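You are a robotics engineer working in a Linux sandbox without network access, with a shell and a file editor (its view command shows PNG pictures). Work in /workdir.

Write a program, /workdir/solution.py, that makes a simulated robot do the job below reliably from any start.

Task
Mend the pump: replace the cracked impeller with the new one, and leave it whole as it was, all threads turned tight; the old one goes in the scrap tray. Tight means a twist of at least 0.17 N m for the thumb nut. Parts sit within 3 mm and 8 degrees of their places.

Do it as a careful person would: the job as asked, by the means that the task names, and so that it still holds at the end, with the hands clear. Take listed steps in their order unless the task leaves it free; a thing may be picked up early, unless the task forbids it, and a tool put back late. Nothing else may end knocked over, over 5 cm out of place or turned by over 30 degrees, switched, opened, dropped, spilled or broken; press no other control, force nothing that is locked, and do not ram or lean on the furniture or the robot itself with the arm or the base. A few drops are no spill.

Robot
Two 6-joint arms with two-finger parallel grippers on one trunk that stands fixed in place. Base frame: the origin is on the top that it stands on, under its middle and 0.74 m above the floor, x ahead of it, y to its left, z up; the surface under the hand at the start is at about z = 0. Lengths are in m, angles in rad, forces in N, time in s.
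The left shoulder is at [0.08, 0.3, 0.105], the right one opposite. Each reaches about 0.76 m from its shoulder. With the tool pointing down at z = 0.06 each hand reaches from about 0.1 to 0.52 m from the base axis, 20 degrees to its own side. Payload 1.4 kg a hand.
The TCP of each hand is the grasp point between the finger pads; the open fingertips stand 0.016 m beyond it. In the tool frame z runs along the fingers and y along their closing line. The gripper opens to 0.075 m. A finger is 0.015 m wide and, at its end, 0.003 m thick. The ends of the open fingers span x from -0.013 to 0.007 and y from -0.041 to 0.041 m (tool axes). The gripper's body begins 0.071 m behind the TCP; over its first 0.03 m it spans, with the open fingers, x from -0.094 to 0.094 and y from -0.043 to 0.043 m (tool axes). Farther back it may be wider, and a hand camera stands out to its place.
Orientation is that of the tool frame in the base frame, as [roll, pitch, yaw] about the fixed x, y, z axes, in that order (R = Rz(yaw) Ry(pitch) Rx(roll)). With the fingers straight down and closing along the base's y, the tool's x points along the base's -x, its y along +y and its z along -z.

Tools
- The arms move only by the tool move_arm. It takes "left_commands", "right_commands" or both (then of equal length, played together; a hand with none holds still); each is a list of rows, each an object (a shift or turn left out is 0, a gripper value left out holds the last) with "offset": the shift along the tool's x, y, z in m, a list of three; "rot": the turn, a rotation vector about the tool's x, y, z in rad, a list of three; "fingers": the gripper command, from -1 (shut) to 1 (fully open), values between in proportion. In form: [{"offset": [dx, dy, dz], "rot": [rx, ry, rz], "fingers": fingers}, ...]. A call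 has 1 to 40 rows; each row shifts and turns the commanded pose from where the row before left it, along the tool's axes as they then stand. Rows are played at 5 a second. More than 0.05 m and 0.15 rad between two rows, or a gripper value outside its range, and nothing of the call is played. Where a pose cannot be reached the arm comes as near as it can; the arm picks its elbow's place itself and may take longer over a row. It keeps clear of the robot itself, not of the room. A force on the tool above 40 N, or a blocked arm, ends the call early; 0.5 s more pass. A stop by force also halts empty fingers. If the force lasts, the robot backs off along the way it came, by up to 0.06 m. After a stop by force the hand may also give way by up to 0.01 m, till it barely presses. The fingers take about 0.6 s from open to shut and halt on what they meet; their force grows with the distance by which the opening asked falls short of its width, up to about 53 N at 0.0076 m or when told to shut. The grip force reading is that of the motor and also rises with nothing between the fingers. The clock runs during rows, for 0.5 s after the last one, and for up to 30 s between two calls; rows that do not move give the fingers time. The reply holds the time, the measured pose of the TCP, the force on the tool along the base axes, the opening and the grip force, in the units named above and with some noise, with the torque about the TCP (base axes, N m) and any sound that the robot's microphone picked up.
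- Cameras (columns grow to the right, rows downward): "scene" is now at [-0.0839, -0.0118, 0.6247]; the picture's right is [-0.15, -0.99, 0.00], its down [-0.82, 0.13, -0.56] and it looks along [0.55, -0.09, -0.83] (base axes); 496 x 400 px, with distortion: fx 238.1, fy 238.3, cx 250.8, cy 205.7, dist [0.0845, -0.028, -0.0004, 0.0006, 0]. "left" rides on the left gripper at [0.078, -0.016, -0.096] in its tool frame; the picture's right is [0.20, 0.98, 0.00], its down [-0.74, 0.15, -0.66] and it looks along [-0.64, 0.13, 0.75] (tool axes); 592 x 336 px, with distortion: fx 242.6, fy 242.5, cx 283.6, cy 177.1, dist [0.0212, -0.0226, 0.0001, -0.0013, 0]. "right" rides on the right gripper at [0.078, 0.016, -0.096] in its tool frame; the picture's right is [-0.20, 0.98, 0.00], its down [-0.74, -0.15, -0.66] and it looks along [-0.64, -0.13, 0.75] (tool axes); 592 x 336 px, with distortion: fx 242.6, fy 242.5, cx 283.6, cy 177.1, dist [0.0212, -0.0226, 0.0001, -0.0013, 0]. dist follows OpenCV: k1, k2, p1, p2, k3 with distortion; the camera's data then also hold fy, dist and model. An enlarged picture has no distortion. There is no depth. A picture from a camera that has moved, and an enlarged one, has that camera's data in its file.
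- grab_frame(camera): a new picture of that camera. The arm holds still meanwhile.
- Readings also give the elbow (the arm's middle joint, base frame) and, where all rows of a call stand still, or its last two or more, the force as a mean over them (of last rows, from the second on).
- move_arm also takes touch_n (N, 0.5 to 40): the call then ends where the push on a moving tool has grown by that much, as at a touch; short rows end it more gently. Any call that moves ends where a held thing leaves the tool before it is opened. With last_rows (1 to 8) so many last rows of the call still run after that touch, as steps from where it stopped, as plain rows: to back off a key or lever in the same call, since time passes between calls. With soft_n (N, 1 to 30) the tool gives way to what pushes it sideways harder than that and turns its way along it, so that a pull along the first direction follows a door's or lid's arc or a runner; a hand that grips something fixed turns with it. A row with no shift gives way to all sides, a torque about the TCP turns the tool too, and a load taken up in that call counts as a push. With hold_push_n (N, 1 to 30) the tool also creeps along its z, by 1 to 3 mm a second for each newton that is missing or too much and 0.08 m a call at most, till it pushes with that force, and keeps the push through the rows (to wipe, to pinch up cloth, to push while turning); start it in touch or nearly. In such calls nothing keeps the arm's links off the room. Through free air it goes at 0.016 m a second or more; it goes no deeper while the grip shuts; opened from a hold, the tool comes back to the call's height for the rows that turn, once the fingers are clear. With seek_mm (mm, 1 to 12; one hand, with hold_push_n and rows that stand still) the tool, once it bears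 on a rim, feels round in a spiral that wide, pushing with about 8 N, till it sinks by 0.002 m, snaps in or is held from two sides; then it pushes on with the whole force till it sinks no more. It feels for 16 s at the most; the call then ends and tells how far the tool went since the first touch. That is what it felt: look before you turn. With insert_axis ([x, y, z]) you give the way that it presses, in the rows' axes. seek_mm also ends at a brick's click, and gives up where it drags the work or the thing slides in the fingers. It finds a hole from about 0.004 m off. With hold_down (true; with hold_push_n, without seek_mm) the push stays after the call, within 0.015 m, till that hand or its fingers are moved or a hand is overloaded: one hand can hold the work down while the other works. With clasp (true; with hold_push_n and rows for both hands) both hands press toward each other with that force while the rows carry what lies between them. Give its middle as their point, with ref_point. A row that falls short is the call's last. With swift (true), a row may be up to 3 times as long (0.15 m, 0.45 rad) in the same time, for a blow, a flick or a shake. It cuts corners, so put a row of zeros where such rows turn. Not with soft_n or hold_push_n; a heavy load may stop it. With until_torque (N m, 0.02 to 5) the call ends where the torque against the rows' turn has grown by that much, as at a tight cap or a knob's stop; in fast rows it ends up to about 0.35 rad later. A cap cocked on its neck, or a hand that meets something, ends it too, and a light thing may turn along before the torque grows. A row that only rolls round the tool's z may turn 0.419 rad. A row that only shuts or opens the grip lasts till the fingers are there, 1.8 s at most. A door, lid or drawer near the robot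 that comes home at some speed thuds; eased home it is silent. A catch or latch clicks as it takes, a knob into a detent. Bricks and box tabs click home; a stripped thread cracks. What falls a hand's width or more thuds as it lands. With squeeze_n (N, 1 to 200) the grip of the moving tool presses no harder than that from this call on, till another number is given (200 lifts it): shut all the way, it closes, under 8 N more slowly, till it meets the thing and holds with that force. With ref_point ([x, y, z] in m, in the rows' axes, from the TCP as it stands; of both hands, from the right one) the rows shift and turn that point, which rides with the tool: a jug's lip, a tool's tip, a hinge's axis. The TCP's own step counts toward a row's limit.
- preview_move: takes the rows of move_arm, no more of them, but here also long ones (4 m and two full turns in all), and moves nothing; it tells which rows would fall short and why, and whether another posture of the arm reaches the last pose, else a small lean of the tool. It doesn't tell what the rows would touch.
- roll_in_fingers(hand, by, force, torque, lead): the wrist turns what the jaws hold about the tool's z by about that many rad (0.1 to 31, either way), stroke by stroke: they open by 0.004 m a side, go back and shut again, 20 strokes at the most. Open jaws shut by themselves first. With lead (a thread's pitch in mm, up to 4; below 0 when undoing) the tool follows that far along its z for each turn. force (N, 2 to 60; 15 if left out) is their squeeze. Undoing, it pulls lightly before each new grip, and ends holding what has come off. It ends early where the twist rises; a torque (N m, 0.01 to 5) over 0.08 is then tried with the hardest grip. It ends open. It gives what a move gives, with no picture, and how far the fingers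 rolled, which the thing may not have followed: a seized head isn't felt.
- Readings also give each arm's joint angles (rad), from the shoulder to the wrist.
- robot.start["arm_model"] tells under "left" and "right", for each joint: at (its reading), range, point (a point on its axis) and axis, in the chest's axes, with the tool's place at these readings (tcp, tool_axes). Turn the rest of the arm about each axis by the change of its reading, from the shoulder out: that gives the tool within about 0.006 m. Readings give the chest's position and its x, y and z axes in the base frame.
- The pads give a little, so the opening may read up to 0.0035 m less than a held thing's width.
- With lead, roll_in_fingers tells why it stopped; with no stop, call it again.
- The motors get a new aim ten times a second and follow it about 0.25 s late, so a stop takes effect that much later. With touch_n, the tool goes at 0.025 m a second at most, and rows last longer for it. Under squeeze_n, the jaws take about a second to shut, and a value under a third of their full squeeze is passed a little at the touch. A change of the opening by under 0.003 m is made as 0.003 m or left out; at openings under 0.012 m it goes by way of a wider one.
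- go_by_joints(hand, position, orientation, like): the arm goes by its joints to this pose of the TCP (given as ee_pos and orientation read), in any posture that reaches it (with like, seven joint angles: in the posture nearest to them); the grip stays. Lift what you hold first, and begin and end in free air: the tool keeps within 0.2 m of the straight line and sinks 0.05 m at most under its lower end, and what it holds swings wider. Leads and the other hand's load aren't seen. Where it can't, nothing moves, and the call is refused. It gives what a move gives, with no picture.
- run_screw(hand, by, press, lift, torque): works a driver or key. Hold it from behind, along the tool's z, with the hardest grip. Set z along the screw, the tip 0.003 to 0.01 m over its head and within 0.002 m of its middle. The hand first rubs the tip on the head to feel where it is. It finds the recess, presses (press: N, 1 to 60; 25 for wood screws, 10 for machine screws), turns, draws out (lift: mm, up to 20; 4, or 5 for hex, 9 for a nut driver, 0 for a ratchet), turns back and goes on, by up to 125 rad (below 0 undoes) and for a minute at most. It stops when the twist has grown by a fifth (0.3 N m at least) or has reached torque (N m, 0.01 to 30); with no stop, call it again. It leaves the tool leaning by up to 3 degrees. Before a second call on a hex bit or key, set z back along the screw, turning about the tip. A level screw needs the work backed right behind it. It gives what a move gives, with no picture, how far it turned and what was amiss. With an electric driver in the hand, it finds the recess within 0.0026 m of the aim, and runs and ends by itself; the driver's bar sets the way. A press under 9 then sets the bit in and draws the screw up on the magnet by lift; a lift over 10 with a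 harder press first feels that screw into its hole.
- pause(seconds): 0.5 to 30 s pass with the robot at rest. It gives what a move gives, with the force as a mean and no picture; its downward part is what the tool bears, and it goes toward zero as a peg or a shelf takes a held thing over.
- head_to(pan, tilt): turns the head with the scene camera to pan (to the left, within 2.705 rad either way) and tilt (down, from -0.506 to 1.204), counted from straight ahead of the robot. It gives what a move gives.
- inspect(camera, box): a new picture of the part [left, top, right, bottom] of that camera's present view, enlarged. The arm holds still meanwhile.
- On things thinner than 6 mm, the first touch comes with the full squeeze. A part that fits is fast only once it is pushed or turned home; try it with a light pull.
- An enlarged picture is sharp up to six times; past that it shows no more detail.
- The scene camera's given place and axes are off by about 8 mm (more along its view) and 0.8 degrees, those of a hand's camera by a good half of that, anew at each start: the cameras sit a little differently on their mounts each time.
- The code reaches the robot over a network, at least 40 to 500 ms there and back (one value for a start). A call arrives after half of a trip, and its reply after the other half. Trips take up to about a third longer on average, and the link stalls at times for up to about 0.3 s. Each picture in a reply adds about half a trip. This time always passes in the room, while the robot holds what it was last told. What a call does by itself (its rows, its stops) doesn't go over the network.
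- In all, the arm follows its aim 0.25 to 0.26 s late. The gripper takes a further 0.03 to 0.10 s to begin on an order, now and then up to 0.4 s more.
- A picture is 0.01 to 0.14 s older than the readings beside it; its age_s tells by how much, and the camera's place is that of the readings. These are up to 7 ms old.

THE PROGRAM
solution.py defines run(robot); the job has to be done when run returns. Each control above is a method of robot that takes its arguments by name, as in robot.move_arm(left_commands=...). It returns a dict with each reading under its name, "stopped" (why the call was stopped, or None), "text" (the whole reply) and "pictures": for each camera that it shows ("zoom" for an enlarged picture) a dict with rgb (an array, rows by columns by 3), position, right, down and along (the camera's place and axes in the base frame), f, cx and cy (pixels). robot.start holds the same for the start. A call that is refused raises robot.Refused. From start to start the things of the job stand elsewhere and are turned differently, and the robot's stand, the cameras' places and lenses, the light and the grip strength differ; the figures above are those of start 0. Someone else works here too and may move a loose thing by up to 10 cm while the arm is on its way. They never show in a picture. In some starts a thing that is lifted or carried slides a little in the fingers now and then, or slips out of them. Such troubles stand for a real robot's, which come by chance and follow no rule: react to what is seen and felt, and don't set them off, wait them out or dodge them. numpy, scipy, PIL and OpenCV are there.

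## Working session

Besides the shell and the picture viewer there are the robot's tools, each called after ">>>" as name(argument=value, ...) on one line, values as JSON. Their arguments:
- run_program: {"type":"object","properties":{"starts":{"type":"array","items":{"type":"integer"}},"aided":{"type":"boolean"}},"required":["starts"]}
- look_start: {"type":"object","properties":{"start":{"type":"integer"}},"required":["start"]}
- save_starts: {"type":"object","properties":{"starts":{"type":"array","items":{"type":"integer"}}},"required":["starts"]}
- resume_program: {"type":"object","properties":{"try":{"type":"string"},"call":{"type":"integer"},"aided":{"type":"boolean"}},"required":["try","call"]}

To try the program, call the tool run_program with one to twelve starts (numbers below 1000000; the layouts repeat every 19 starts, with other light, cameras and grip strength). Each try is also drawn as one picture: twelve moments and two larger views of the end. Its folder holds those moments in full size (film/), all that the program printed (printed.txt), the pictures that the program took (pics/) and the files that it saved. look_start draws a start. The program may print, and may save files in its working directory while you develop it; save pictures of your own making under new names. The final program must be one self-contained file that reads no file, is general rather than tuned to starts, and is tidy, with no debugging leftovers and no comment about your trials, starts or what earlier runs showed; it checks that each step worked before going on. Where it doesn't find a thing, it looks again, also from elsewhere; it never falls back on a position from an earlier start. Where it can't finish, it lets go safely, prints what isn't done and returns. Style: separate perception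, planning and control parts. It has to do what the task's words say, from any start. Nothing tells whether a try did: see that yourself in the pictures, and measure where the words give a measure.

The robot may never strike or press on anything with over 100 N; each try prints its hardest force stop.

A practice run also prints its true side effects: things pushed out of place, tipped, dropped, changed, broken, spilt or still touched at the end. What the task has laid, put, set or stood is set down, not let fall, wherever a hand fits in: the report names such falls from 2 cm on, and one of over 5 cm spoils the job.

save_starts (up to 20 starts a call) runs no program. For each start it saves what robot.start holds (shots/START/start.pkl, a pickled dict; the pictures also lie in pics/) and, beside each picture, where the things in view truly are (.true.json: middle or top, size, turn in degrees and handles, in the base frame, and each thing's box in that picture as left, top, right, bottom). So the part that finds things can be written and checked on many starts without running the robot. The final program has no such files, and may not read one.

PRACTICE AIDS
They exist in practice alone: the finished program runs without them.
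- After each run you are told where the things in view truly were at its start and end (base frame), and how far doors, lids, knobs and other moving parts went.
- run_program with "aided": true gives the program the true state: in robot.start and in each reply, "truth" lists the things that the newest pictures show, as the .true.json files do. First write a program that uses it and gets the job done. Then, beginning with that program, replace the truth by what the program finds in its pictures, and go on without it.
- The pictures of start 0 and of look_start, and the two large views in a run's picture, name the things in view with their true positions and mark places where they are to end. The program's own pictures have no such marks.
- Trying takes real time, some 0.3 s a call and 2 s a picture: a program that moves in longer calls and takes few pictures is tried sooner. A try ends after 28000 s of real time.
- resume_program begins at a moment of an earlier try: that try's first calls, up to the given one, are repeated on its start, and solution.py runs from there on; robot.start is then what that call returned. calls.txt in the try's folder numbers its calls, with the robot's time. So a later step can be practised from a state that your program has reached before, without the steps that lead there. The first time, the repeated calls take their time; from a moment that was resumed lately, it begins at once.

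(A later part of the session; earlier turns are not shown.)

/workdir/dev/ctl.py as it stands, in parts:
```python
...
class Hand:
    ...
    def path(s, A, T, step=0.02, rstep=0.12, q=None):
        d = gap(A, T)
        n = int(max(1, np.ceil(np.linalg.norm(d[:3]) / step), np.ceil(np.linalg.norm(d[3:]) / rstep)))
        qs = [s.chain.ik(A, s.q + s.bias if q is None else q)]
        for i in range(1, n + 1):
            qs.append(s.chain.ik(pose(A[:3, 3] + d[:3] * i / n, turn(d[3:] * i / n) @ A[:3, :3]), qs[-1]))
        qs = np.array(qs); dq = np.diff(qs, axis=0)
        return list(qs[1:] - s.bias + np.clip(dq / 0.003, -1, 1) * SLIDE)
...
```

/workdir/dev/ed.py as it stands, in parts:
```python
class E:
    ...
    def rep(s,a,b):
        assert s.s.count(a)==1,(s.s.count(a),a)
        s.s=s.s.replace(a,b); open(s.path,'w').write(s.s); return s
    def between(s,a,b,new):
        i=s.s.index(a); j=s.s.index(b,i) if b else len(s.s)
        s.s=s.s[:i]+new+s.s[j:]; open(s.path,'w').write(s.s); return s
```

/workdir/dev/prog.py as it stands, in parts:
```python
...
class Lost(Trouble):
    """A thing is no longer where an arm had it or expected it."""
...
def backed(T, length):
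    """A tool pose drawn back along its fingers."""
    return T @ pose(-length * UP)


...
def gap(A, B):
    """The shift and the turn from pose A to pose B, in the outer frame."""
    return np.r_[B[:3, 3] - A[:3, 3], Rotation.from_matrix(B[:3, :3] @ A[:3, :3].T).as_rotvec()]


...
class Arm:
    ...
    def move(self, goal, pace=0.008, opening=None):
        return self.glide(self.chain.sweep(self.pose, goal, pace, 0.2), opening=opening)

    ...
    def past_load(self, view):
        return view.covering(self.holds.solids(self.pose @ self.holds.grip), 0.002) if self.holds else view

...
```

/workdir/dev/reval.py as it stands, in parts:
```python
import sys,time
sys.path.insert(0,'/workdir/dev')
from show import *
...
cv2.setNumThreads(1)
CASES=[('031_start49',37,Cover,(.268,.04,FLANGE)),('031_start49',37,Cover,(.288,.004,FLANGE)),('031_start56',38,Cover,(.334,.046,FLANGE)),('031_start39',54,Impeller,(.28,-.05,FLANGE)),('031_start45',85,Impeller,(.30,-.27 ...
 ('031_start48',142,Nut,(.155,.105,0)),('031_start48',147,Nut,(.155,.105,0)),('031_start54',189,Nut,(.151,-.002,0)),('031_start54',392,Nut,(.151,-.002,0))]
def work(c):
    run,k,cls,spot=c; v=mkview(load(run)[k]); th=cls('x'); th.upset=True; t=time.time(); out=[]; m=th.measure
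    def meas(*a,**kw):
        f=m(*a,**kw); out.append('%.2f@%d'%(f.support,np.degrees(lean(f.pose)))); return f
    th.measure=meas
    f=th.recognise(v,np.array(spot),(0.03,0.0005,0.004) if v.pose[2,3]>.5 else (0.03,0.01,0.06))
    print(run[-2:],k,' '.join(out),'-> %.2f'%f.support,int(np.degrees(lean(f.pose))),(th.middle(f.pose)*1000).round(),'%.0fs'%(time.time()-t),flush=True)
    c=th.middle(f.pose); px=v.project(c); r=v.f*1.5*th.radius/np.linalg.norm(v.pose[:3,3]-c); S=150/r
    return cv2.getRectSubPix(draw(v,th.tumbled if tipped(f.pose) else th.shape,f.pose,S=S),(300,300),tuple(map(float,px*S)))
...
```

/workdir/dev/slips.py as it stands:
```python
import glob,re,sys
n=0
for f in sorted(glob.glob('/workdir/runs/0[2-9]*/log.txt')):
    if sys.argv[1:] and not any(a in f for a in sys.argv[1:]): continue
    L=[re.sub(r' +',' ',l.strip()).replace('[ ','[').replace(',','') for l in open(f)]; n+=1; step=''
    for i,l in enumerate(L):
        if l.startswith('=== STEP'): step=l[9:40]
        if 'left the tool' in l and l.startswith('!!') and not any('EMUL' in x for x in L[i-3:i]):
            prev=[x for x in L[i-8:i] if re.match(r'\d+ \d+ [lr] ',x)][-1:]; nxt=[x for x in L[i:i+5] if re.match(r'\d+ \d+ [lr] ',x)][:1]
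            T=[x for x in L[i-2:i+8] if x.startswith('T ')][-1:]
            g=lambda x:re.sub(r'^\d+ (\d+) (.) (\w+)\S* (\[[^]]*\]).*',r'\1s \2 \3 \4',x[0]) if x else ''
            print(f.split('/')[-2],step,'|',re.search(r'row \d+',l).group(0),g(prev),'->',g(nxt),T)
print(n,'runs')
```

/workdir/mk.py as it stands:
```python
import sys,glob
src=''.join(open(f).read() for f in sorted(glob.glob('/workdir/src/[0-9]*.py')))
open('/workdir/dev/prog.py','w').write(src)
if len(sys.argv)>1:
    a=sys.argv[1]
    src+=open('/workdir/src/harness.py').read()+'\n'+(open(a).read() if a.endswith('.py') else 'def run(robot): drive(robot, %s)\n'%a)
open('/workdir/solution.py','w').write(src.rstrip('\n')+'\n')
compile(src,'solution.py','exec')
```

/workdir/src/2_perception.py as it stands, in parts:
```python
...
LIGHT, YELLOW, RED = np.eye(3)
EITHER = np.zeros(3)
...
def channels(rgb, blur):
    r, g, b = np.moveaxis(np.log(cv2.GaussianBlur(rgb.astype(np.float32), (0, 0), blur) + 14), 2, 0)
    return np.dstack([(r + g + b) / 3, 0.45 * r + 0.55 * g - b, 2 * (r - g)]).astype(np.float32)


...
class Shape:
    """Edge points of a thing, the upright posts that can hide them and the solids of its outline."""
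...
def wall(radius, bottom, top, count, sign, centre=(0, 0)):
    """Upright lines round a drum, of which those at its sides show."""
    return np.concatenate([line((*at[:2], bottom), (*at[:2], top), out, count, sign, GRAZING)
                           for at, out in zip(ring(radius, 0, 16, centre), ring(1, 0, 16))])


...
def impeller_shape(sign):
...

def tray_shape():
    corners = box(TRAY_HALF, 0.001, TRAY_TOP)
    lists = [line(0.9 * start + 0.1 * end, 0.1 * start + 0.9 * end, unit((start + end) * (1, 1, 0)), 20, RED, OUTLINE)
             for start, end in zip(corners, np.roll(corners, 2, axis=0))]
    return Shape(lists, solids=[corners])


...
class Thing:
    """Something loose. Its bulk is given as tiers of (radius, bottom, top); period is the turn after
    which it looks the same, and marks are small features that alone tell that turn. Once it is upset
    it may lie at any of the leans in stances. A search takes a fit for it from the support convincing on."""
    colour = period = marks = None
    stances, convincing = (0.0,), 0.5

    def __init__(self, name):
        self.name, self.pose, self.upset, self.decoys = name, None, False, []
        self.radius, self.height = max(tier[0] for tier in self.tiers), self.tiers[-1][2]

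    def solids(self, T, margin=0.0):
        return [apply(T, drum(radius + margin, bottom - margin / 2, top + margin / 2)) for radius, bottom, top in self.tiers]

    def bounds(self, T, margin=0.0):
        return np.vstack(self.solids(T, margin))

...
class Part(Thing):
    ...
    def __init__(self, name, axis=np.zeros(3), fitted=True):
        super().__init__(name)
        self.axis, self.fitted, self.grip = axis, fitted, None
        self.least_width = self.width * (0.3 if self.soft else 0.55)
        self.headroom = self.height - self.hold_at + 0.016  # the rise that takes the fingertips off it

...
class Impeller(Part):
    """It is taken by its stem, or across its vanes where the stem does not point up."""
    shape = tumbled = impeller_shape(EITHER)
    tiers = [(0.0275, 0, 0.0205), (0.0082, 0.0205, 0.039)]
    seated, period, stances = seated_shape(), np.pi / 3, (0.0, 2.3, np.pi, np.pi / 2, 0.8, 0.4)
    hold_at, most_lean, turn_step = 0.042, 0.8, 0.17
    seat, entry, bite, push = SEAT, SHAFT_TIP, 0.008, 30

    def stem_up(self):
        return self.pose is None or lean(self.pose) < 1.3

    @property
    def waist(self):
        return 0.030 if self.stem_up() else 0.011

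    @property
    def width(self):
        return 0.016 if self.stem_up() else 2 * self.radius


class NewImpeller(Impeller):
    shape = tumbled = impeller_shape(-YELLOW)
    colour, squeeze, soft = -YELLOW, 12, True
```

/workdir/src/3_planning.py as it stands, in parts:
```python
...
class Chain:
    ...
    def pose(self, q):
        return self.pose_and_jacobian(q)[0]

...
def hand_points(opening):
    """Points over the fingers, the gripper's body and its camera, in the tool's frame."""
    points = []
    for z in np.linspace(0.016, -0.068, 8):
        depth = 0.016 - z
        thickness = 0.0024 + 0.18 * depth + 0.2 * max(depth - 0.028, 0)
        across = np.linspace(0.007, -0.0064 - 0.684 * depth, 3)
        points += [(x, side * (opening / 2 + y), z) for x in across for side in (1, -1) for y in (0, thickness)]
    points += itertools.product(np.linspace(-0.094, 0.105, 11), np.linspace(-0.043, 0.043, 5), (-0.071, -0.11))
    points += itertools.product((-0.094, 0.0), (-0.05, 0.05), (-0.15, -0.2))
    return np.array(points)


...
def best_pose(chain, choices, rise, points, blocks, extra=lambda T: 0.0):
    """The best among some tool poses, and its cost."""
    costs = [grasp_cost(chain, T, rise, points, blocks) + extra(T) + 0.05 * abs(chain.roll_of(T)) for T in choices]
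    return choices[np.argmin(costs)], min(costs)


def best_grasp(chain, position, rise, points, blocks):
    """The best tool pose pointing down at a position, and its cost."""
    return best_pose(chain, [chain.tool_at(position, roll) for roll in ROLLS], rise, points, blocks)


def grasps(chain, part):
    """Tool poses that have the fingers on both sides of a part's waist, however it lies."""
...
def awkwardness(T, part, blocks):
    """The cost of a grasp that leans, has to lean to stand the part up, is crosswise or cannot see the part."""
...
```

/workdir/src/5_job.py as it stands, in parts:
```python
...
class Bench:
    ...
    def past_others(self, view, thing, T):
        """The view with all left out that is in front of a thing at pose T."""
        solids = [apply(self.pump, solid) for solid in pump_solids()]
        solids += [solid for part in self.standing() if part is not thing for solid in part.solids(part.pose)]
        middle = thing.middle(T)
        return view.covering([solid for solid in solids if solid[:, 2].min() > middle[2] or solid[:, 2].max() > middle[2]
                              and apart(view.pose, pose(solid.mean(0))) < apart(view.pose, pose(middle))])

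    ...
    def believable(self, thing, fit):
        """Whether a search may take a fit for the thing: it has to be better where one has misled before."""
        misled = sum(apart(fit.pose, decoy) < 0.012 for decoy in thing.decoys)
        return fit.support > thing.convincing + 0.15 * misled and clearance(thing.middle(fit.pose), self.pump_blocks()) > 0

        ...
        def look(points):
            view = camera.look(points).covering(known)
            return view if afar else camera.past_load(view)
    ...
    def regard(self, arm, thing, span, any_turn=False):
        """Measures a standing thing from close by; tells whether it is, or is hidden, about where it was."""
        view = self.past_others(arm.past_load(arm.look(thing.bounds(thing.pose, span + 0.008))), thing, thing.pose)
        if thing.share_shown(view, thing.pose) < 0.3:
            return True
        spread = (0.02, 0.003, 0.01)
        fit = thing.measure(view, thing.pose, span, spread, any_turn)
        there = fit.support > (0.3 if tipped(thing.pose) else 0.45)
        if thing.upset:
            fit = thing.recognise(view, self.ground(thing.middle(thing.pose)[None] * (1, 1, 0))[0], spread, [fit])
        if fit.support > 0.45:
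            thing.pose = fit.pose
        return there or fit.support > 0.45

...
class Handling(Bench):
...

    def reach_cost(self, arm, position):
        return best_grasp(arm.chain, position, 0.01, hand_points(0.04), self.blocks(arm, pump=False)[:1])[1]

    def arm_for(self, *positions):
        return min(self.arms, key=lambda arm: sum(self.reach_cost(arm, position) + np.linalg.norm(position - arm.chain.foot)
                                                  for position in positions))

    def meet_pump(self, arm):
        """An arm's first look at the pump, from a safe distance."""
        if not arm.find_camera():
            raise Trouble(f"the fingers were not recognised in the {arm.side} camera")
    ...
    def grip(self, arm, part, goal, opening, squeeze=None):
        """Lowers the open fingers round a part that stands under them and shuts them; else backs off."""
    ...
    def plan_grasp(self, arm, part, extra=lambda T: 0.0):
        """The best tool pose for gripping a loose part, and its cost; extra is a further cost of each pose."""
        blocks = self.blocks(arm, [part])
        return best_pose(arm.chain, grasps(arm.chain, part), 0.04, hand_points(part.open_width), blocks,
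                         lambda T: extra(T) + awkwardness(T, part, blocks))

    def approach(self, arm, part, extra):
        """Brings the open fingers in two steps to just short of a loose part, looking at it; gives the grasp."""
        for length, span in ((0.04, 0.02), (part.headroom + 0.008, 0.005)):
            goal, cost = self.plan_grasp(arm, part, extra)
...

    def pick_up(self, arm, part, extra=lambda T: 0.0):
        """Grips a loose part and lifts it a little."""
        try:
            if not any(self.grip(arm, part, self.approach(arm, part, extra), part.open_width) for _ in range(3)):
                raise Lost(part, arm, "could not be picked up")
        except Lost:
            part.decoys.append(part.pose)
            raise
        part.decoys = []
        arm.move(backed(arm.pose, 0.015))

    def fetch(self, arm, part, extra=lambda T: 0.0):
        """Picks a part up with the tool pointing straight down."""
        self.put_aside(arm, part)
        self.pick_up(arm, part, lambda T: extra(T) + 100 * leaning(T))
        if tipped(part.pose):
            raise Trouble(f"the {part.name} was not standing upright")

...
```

```bash
cd /workdir && cat > /tmp/e.py <<'E'
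import sys; sys.path.insert(0,'/workdir/dev')
from ed import E
p=E('src/2_perception.py')
p.rep('''def tray_shape():''','''def tumbled_impeller_shape(sign):
    """The sides of the stem tell which way up it lies."""
    return impeller_shape(sign) + Shape([wall(0.008, 0.0215, 0.037, 20, EITHER)])


def tray_shape():''')
p.rep("shape = tumbled = impeller_shape(EITHER)","shape, tumbled = impeller_shape(EITHER), tumbled_impeller_shape(EITHER)")
p.rep("shape = tumbled = impeller_shape(-YELLOW)","shape, tumbled = impeller_shape(-YELLOW), tumbled_impeller_shape(-YELLOW)")
E
python /tmp/e.py; cat dev/ed.py; python mk.py; sed -i "s/^CASES=\[/CASES=[('032_start70',k,NewImpeller,(.223,-.128,0)) for k in (57,64,74,84,100)]+[/; s/('031_start49',37,Cover,(.268,.04,FLANGE)),('031_start49',37,Cover,(.288,.004,FLANGE)),('031_start56',38,Cover,(.334,.046,FLANGE)),//; s/^ ('031_start48'.*/]/" dev/reval.py; head -12 dev/show.py | cut -c1-200; time python dev/reval.py
```

```text
class E:
    def __init__(s,path): s.path='/workdir/'+path; s.s=open(s.path).read()
    def rep(s,a,b):
        assert s.s.count(a)==1,(s.s.count(a),a)
        s.s=s.s.replace(a,b); open(s.path,'w').write(s.s); return s
    def between(s,a,b,new):
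        i=s.s.index(a); j=s.s.index(b,i) if b else len(s.s)
        s.s=s.s[:i]+new+s.s[j:]; open(s.path,'w').write(s.s); return s
"""python dev/show.py run out idx... : draws the fits of a run"""
import sys,pickle
sys.path.insert(0,'/workdir/dev')
from prog import *
def load(run):
    return pickle.load(open('/workdir/runs/%s/fits.pkl'%run,'rb'))
def mkview(p):
    v=View.__new__(View); v.__dict__=dict(p['view']); v.rgb=cv2.imdecode(v.rgb,1); v.covered=cv2.imdecode(v.covered,0); v.channels=channels(v.rgb,0.8); return v
OLD=np.dtype([(n,EDGE[n]) for n in EDGE.names[:-1]])
def mkshape(p):
    if 'loose' in p: e=np.frombuffer(p['edges'],EDGE).copy()
    else:
70 57 0.17@3 0.56@132 0.21@174 0.31@99 0.58@48 0.37@33 -> 0.58 48 [ 207. -121.   24.] 32s
70 64 0.16@7 0.60@129 0.22@169 0.43@93 0.55@47 0.31@32 -> 0.60 129 [ 224. -130.   19.] 33s
70 74 0.14@4 0.53@129 0.31@156 0.38@85 0.52@46 0.51@46 -> 0.53 129 [ 222. -128.   17.] 33s
70 84 0.17@3 0.58@129 0.17@171 0.45@93 0.59@48 0.39@38 -> 0.59 48 [ 216. -129.   36.] 32s
39 54 0.29@2 0.52@125 0.27@175 0.30@91 0.68@45 0.68@41 -> 0.68 41 [287. -56.  95.] 32s
70 100 0.31@4 0.84@132 0.44@158 0.25@86 0.76@47 0.46@21 -> 0.84 132 [ 228. -134.   17.] 35s
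45 82 0.35@0 0.94@132 -> 0.94 132 [ 302. -274.   25.] 5s
45 85 0.39@1 0.91@131 -> 0.91 131 [ 305. -280.   20.] 9s
38 59 0.63@2 0.37@133 0.85@179 0.24@90 0.40@44 0.35@27 -> 0.85 179 [ 278. -135.   20.] 26s
38 60 0.67@0 0.34@126 0.82@179 0.28@92 0.40@49 0.36@18 -> 0.82 179 [ 278. -135.   18.] 35s
real	2m21.254s
user	4m30.901s
sys	0m0.593s
```

```bash
cd /workdir && sed -n 12,40p dev/show.py | cut -c1-220; sed -n 215,300p src/2_perception.py
```

```text
    else:
        o=np.frombuffer(p['edges'],OLD); e=np.zeros(len(o),EDGE)
        for n in OLD.names: e[n]=o[n]
    return Shape([e],p['posts'],p['solids'])
def draw(v,shape,T,label='',S=2,guess=None):
    im=cv2.resize(v.rgb,None,fx=S,fy=S,interpolation=cv2.INTER_CUBIC)
    cs,_=cv2.findContours(cv2.resize(v.covered,None,fx=S,fy=S,interpolation=cv2.INTER_NEAREST),cv2.RETR_LIST,cv2.CHAIN_APPROX_NONE)
    cv2.drawContours(im,cs,-1,(0,128,255),1)
    if shape is not None:
        sh,px,n=shape.seen(v,inverse(v.pose)@T)
        if len(px):
            off,cl=nearest_edges(v,px,n,sh['sign'],2)
            for p,o,c in zip(px,off,cl): cv2.circle(im,tuple(np.round((p+.5)*S-.5).astype(int)),1,(0,255,0) if abs(o)<1 and c>.3 else (255,0,0),-1)
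    cv2.putText(im,label,(5,20),0,.6,(255,255,255),2)
    return im
def sheet(ims,out,cols=2):
    h=max(i.shape[0] for i in ims); w=max(i.shape[1] for i in ims); rows=(len(ims)+cols-1)//cols
    M=np.zeros((rows*h,cols*w,3),np.uint8)
    for k,i in enumerate(ims): M[k//cols*h:k//cols*h+i.shape[0],k%cols*w:k%cols*w+i.shape[1]]=i
    cv2.imwrite(out,M[...,::-1])
if __name__=='__main__':
    P=load(sys.argv[1]); ims=[]; idx=list(map(int,sys.argv[3:]))
    for k in idx:
        p=P[k]; v=mkview(p); sh=mkshape(p)
        if p['k'].get('squash'): sh=sh.mapped(squashing(*p['k']['squash']))
        ims.append(draw(v,sh,p['fit'],'%d %s %.2f'%(k,p['tag'],p['support']),S=1.5 if len(idx)<=4 else 1))
    sheet(ims,sys.argv[2],2 if len(idx)<=6 else 3)
    T, ratio, play, swell = start, expected, np.zeros(3), 0.0
    for reach in np.maximum(reach * np.array([1, 0.8, 0.6, 0.4, 0.25, 0]), 2):
        shown, pixels, normals = shape.deformed(squashing(axis, ratio), play).seen(view, T)
        if len(shown) < 12:
            return Fit(view.pose @ prior, 0.0)
        loose, outline = shown["loose"][:, None], shown["shows"] >= OUTLINE
        pixels = pixels + swell * outline[:, None] * normals
        offsets, clarity = nearest_edges(view, pixels, normals, shown["sign"], reach)
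        targets = pixels + offsets[:, None] * normals
        rigid = (shown["at"] - loose * play) @ squashing(axis, 1 / ratio)
        for _ in range(4):
            points = rigid @ squashing(axis, ratio) + loose * play
            inner = apply(T, points)
            misses = ((targets - view.pixels(inner)) * normals).sum(1) - swell * outline
            slope = np.c_[normals, -(normals * inner[:, :2]).sum(1) / inner[:, 2]] * (view.f / inner[:, 2:]) @ T[:3, :3]
            J = np.c_[slope, np.cross(points, slope), (slope @ axis) * (rigid @ axis), loose * slope[:, :2], outline]
            weights = clarity * shown["weight"] / (1 + (4 * misses / reach) ** 2)
            home = np.r_[gap(np.eye(4), inverse(T) @ prior), expected - ratio, -play[:2], -swell]
            step = np.linalg.solve(J.T @ (weights[:, None] * J) + stiffness, J.T @ (weights * misses) + stiffness @ home)
            T, ratio = T @ pose(step[:3], turn(step[3:6])), ratio + step[6]
            play, swell = play + np.r_[step[7:9], 0], swell + step[9]
    agreeing = shown["weight"] * clarity * (np.abs(misses) < 1)
    return Fit(view.pose @ T, agreeing.sum() / shown["weight"].sum(), len(shown))


def slope_image(view, stride):
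    """The slopes of a picture's channels, to the right and downward, smoothed for steps of stride pixels."""
    soft = channels(view.rgb, 0.6 * stride)
    slopes = np.dstack([cv2.Sobel(soft, cv2.CV_32F, dx, 1 - dx) * stride / 4 for dx in (1, 0)])
    slopes[view.covered > 0] = slopes[[0, -1]] = slopes[:, [0, -1]] = 0
    return slopes


def likeness(shown, normals, slopes):
    """How well edges agree (0 to 1) with the slopes found under them, for each of many placements."""
    across = -slopes[..., :3] * normals[..., :1] - slopes[..., 3:] * normals[..., 1:]
    along = slopes[..., :3] * normals[..., 1:] - slopes[..., 3:] * normals[..., :1]
    match = np.where(shown["sign"].any(1), (across * shown["sign"]).sum(2), np.linalg.norm(across, axis=2))
    return np.clip((match - np.linalg.norm(along, axis=2)) / 0.15, 0, 1) @ shown["weight"] / shown["weight"].sum()


def coarse_poses(view, shape, prior, span, depths, yaws):
    """Tries shifts across the view and along it, and turns about the upright; gives the best few."""
    middle, pivot = apply(prior, shape.edges["at"].mean(0)), pose(shape.edges["at"].mean(0) * UP)
    upright = (view.pose @ prior)[2, :3] if tipped(view.pose @ prior) else UP
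    scale = view.f / max(middle[2], 0.02)
    stride = max(1.5, span * scale / 16)
    slopes = slope_image(view, stride)
    strides = round(span * scale / stride)
    shifts = stride * np.array(list(itertools.product(range(-strides, strides + 1), repeat=2)))
    found = []
    for yaw, depth in itertools.product(yaws, depths):
        T = pose(unit(middle) * depth) @ prior @ pivot @ turned(yaw * upright) @ inverse(pivot)
        shown, pixels, normals = shape.seen(view, T)
        if len(shown) >= 12:
            merit = likeness(shown, normals, view.sample(slopes, pixels + shifts[:, None]))
            found.append((merit.max(), pose(np.r_[shifts[merit.argmax()] * (middle[2] + depth) / view.f, 0]) @ T))
    return [T for _, T in sorted(found, key=lambda entry: -entry[0])[:3]], stride


def locate(view, shape, guess, span=0.005, depth=0.0, yaws=(0.0,), spread=(0.01, 0.01, 0.01, 0.1, 0.1, 0.1), squash=None):
    """Finds a shape within span of a guessed pose; spread says how far each freedom may stray.

    spread is six deviations or their covariance, in the shape's frame. squash is (axis, ratio)
    for a soft part that a grip has flattened by about that ratio."""
    prior = inverse(view.pose) @ guess
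    depths = np.linspace(-depth, depth, 2 * int(np.ceil(depth / max(0.003, span / 5))) + 1)
    flattened = shape.mapped(squashing(*squash)) if squash else shape
    starts, stride = coarse_poses(view, flattened, prior, span, depths, yaws)
    reach = max(12 if shape.edges["loose"].any() else 6, 2.5 * stride)
    fits = [refine(view, shape, T, prior, spread, reach, squash) for T in starts]
    return max(fits + [Fit(guess, 0.0)], key=lambda fit: fit.support)


def best_turn(view, marks, T, period):
    """The pose turned about its own axis so that the marks which tell its turn match the picture best."""
    slopes, found = slope_image(view, 1.5), []
    for yaw in np.arange(-period / 2, period / 2, 0.015):
        shown, pixels, normals = marks.seen(view, inverse(view.pose) @ T @ placed(0, 0, 0, yaw))
        if len(shown):
            found.append((len(shown) * likeness(shown, normals, view.sample(slopes, pixels[None]))[0], yaw))
    return T @ placed(0, 0, 0, max(found + [(0, 0)])[1])


def grid(area, step):
    """Points on the table between two corners, as rows along x and columns along y."""
```

View /tmp/a.png

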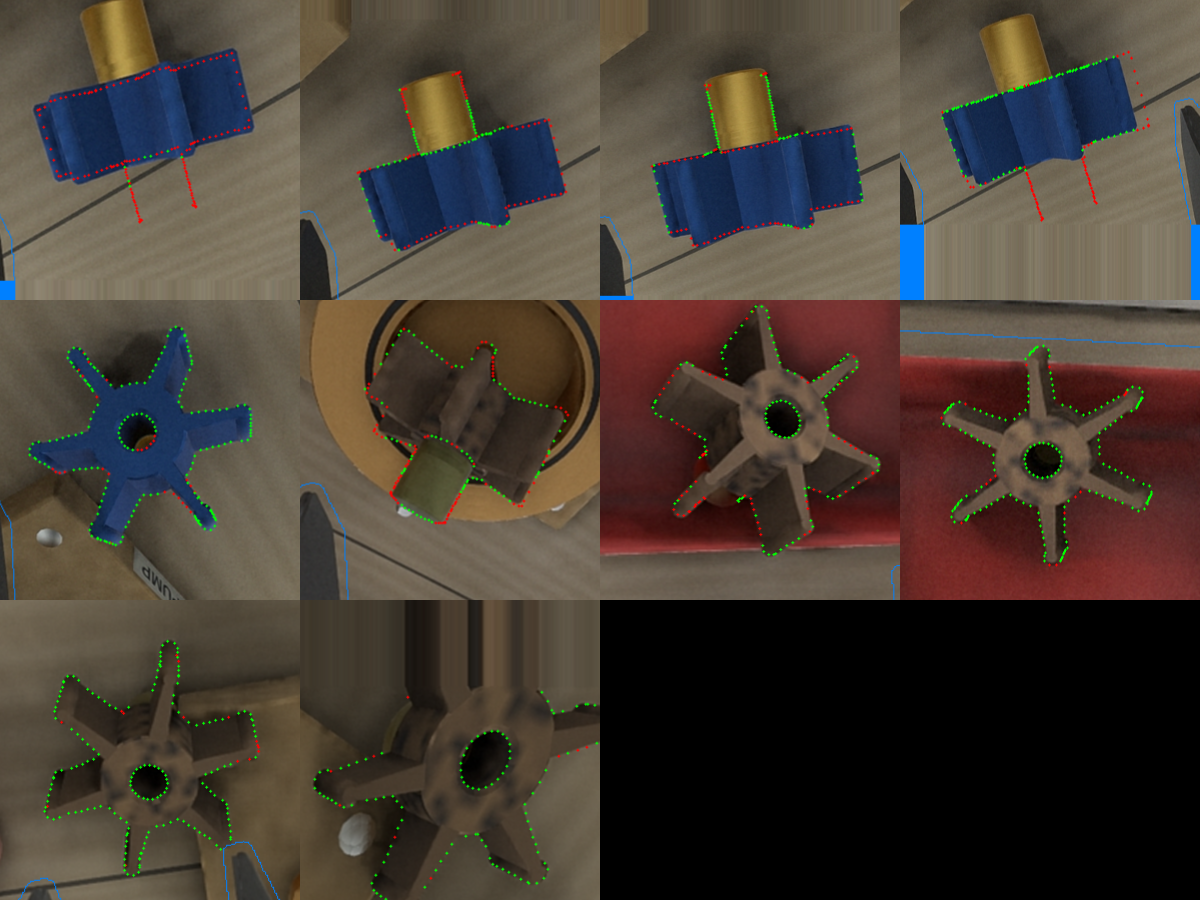

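```bash
cd /workdir && sed -n 22,50p src/2_perception.py; cat > /tmp/e.py <<'E'
import sys; sys.path.insert(0,'/workdir/dev')
from ed import E
p=E('dev/reval.py')
p.rep("th=cls('x');","v=shrunk(v,0.55); th=cls('x');")
p.rep("def work(c):","""def shrunk(v,s):
    v=copy.copy(v); v.rgb=cv2.resize(v.rgb,None,fx=s,fy=s,interpolation=cv2.INTER_AREA); v.covered=cv2.resize(v.covered,v.rgb.shape[1::-1],interpolation=cv2.INTER_NEAREST)
    v.channels=channels(v.rgb,0.8); v.f*=s; v.centre=(v.centre+.5)*s-.5; v.size=np.array(v.rgb.shape[1::-1]); return v
def work(c):""")
E
python /tmp/e.py; python dev/reval.py
```

```text
    def __init__(self, picture):
        self.rgb, self.f = picture["rgb"], picture["f"]
        self.centre = np.array([picture["cx"], picture["cy"]])
        if "dist" in picture:
            ideal = np.array([[self.f, 0, self.centre[0]], [0, self.f, self.centre[1]], [0, 0, 1]])
            lens = ideal.copy()
            lens[1, 1] = picture["fy"]
            self.rgb = cv2.undistort(self.rgb, lens, np.array(picture["dist"], float), None, ideal)
        axes = np.c_[picture["right"], picture["down"], picture["along"]]
        self.pose = pose(picture["position"], Rotation.from_matrix(axes).as_matrix())
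        self.size = np.array(self.rgb.shape[1::-1])
        self.channels = channels(self.rgb, 0.8)
        self.covered = self.blank()

    def blank(self):
        return np.zeros(self.rgb.shape[:2], np.uint8)

    def pixels(self, points):
        """Where points in the camera's frame appear."""
        return self.centre + self.f * points[..., :2] / np.maximum(points[..., 2:], 1e-3)

    def project(self, points):
        """Where points in the base frame appear."""
        return self.pixels(apply(inverse(self.pose), points))

    def on_level(self, pixels, z):
        """The points at height z that appear at these pixels."""
        flat = (np.asarray(pixels, float) - self.centre) / self.f
70 57 0.21@2 0.66@132 0.28@174 0.39@97 0.52@48 0.39@35 -> 0.66 132 [ 224. -129.   19.] 31s
70 64 0.19@2 0.69@129 0.28@160 0.48@92 0.62@47 0.43@38 -> 0.69 129 [ 223. -129.   18.] 32s
70 84 0.16@2 0.70@129 0.27@172 0.49@92 0.62@48 0.46@38 -> 0.70 129 [ 224. -128.   18.] 31s
70 74 0.16@2 0.68@129 0.46@153 0.45@84 0.60@47 0.32@40 -> 0.68 129 [ 223. -128.   17.] 32s
70 100 0.36@4 0.91@132 -> 0.91 132 [ 228. -134.   17.] 9s
45 85 0.51@1 0.94@131 -> 0.94 131 [ 305. -280.   20.] 9s
45 82 0.39@0 0.96@132 -> 0.96 132 [ 302. -274.   25.] 4s
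39 54 0.37@2 0.56@126 0.38@174 0.42@89 0.85@46 -> 0.85 46 [290. -55.  91.] 26s
38 59 0.69@1 0.51@136 0.92@179 -> 0.92 179 [ 278. -135.   19.] 11s
38 60 0.66@6 0.51@126 0.82@179 0.44@88 0.50@36 0.51@18 -> 0.78 179 [ 279. -135.   17.] 33s
```

```bash
cd /workdir && cat > /tmp/e.py <<'E'
import sys; sys.path.insert(0,'/workdir/dev')
from ed import E
p=E('src/2_perception.py')
p.rep('''    it may lie at any of the leans in stances. A search takes a fit for it from the support convincing on."""
    colour = period = marks = None
    stances, convincing = (0.0,), 0.5
''','''    it may lie at any of the leans in stances, and is pictured with surround about it. A search takes a fit
    for it from the support convincing on."""
    colour = period = marks = None
    stances, surround, convincing = (0.0,), 0.0, 0.5
''')
p.rep("hold_at, most_lean, turn_step = 0.042, 0.8, 0.17","hold_at, most_lean, turn_step, surround = 0.042, 0.8, 0.17, 0.03")
p.rep("self.axis, self.fitted, self.grip = axis, fitted, None","self.axis, self.fitted, self.grip, self.failed_grasps = axis, fitted, None, []")
p=E('src/3_planning.py')
p.rep('''    points += itertools.product(np.linspace(-0.094, 0.105, 11)''','''    points += [(x, side * (opening / 2 + y), -0.046) for x in (-0.066, -0.03) for side in (1, -1) for y in (0, 0.024)]
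    points += itertools.product(np.linspace(-0.094, 0.105, 11)''')
p=E('src/5_job.py')
p.rep('''        view = self.past_others(arm.past_load(arm.look(thing.bounds(thing.pose, span + 0.008))), thing, thing.pose)
''','''        view = arm.look(thing.bounds(thing.pose, span + 0.008 + thing.upset * thing.surround))
        view = self.past_others(arm.past_load(view), thing, thing.pose)
''')
p.rep('''        """The best tool pose for gripping a loose part, and its cost; extra is a further cost of each pose."""
        blocks = self.blocks(arm, [part])
        return best_pose(arm.chain, grasps(arm.chain, part), 0.04, hand_points(part.open_width), blocks,
                         lambda T: extra(T) + awkwardness(T, part, blocks))
''','''        """The best tool pose for gripping a loose part, and its cost; extra is a further cost of each pose."""
        blocks, failed = self.blocks(arm, [part]), [T for side, T in part.failed_grasps if side == arm.side]

        def cost(T):
            repeated = sum(np.linalg.norm(gap(T, before)[3:]) < 0.35 for before in failed)
            return extra(T) + awkwardness(T, part, blocks) + min(2 * len(failed), 16) + 6 * min(repeated, 3)
        return best_pose(arm.chain, grasps(arm.chain, part), 0.04, hand_points(part.open_width), blocks, cost)
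''')
p.between('''    def pick_up(self''','''    def fetch(self''','''    def pick_up(self, arm, part, extra=lambda T: 0.0):
        """Grips a loose part and lifts it a little."""
        part.decoys.append(part.pose)
        for _ in range(3):
            goal = self.approach(arm, part, extra)
            if self.grip(arm, part, goal, part.open_width):
                part.decoys, part.failed_grasps = [], []
                arm.move(backed(arm.pose, 0.015))
                return
            part.failed_grasps.append((arm.side, goal))
        raise Lost(part, arm, "could not be picked up")

''')
p.rep('''    def reach_cost(self, arm, position):
        return best_grasp(arm.chain, position, 0.01, hand_points(0.04), self.blocks(arm, pump=False)[:1])[1]

    def arm_for(self, *positions):
        return min(self.arms, key=lambda arm: sum(self.reach_cost(arm, position) + np.linalg.norm(position - arm.chain.foot)
                                                  for position in positions))
''','''    def arm_for(self, *positions):
        """The arm that reaches these positions most easily."""
        def cost(arm, position):
            reaching = best_grasp(arm.chain, position, 0.01, hand_points(0.04), self.blocks(arm)[:1])[1]
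            return reaching + np.linalg.norm(position - arm.chain.foot)
        return min(self.arms, key=lambda arm: sum(cost(arm, position) for position in positions))
''')
E
python /tmp/e.py; python mk.py; cat smoke.sh; time ./smoke.sh '0' '7 drop=cover inplace=1' '5 move=new miss=9' '3 drop=nut'
```

```text
#!/bin/bash
# smoke.sh "args" "args" ... : two at a time, short output
printf '%s\n' "$@" | xargs -P2 -I{} sh -c 'python /workdir/dev/smoke.py {} 2>&1 | tail -5 | sed "s/np.float64//g; s/[][(),'"'"']//g" | cut -c1-140 | tr "\n" "|"; echo'
The pump is mended.|0 calls 362 35s clearance 0.0138 approach pick_up fetch lean 1.0 glide move hover mate|
the cover slipped out of the fingers; trying again|The pump is mended.|7 calls 379 36s clearance 0.0139 approach pick_up fetch lean 1.2 glide move hover mate|
the thumb nut 1 slipped out of the fingers; trying again|The pump is mended.|3 calls 359 41s clearance 0.0145 mate install fit_new lean 1.3 glide move hover mate|
the new impeller is no longer where it stood; trying again|The pump is mended.|5 calls 373 44s clearance 0.0138 approach pick_up fetch lean 1.2 glide move hover mate|
real	1m19.491s
user	2m35.696s
sys	0m0.734s
```

```bash
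cd /workdir && python - <<'E'
import sys; sys.path.insert(0,'/workdir/dev')
from ed import E
E('src/5_job.py').rep("thing.convincing + 0.15 * misled and","thing.convincing + 0.15 * min(misled, 2) and")
E
cat dev/x_drop.py; python dev/slips.py | tail -30 | cut -c1-200
```

```text
def run(robot):
    plan_drops(robot, NUTS, ['out', 'in'], 1, 0.2)
    plan_drops(robot, ['cover'], ['out', 'in'], 2, 0.4)
    plan_drops(robot, ['cracked impeller'], ['out'], 3, 0.5)
    plan_drops(robot, ['new impeller'], ['in'], 4, 0.5)
    drive(robot, last=14)
024_start18 4 take off the cover | row 3 306s l slide [341.7 56.3 107.9] -> 308s l slide [341.8 57.0 116.1] ['T pump cover (0.33 0.053 0.096) -90.0 0']
029_start14 2 take off thumb nut 2 | row 14 220s r relax [305.8 -8.8 120.7] -> 227s r travel [208.8 30.1 45.3] ['T thumb nut (0.219 0.036 0.01) -57.0 52']
029_start5 4 take off the cover | row 5 335s r relax [283.1 -47.0 120.7] -> 340s r travel [308.5 -101.0 132.6] ['T pump cover (0.28 -0.048 0.085) -91.0 0']
029_start6 10 screw on thumb nut 3 | row 7 738s l move [211.0 45.5 37.8] -> 742s l travel [222.4 38.2 131.9] ['T thumb nut (0.225 0.044 0.008) -138.0 0']
029_start8 10 screw on thumb nut 3 | row 11 1210s l shut [304.5 15.5 102.5] -> 1214s l wind [296.4 2.4 102.3] ['T thumb nut (0.309 0.016 0.084) -24.0 0']
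031_start48 4 take off the cover | row 5 357s l relax [328.8 56.5 117.8] -> 362s l travel [267.5 26.6 137.1] ['T pump cover (0.33 0.052 0.085) -91.0 0']
031_start48 10 screw on thumb nut 3 | row 5 933s l move [209.0 136.1 38.1] -> 936s l travel [209.1 136.8 132.3] ['T thumb nut (0.154 0.104 0.008) -41.0 180']
031_start55 1 take off thumb nut 1 | row 9 135s r move [256.2 -16.7 100.4] -> 140s r travel [162.5 -41.6 113.2] ['T thumb nut (0.259 -0.012 0.084) -103.0 0']
032_start72 21 cycle | row 2 410s l move [355.9 95.3 50.4] -> 413s l shut [355.9 95.2 52.4] []
62 runs
```

```bash
cd /workdir && python mk.py dev/x_drop.py && cp -r src src_033
```

```text
(no output)
```

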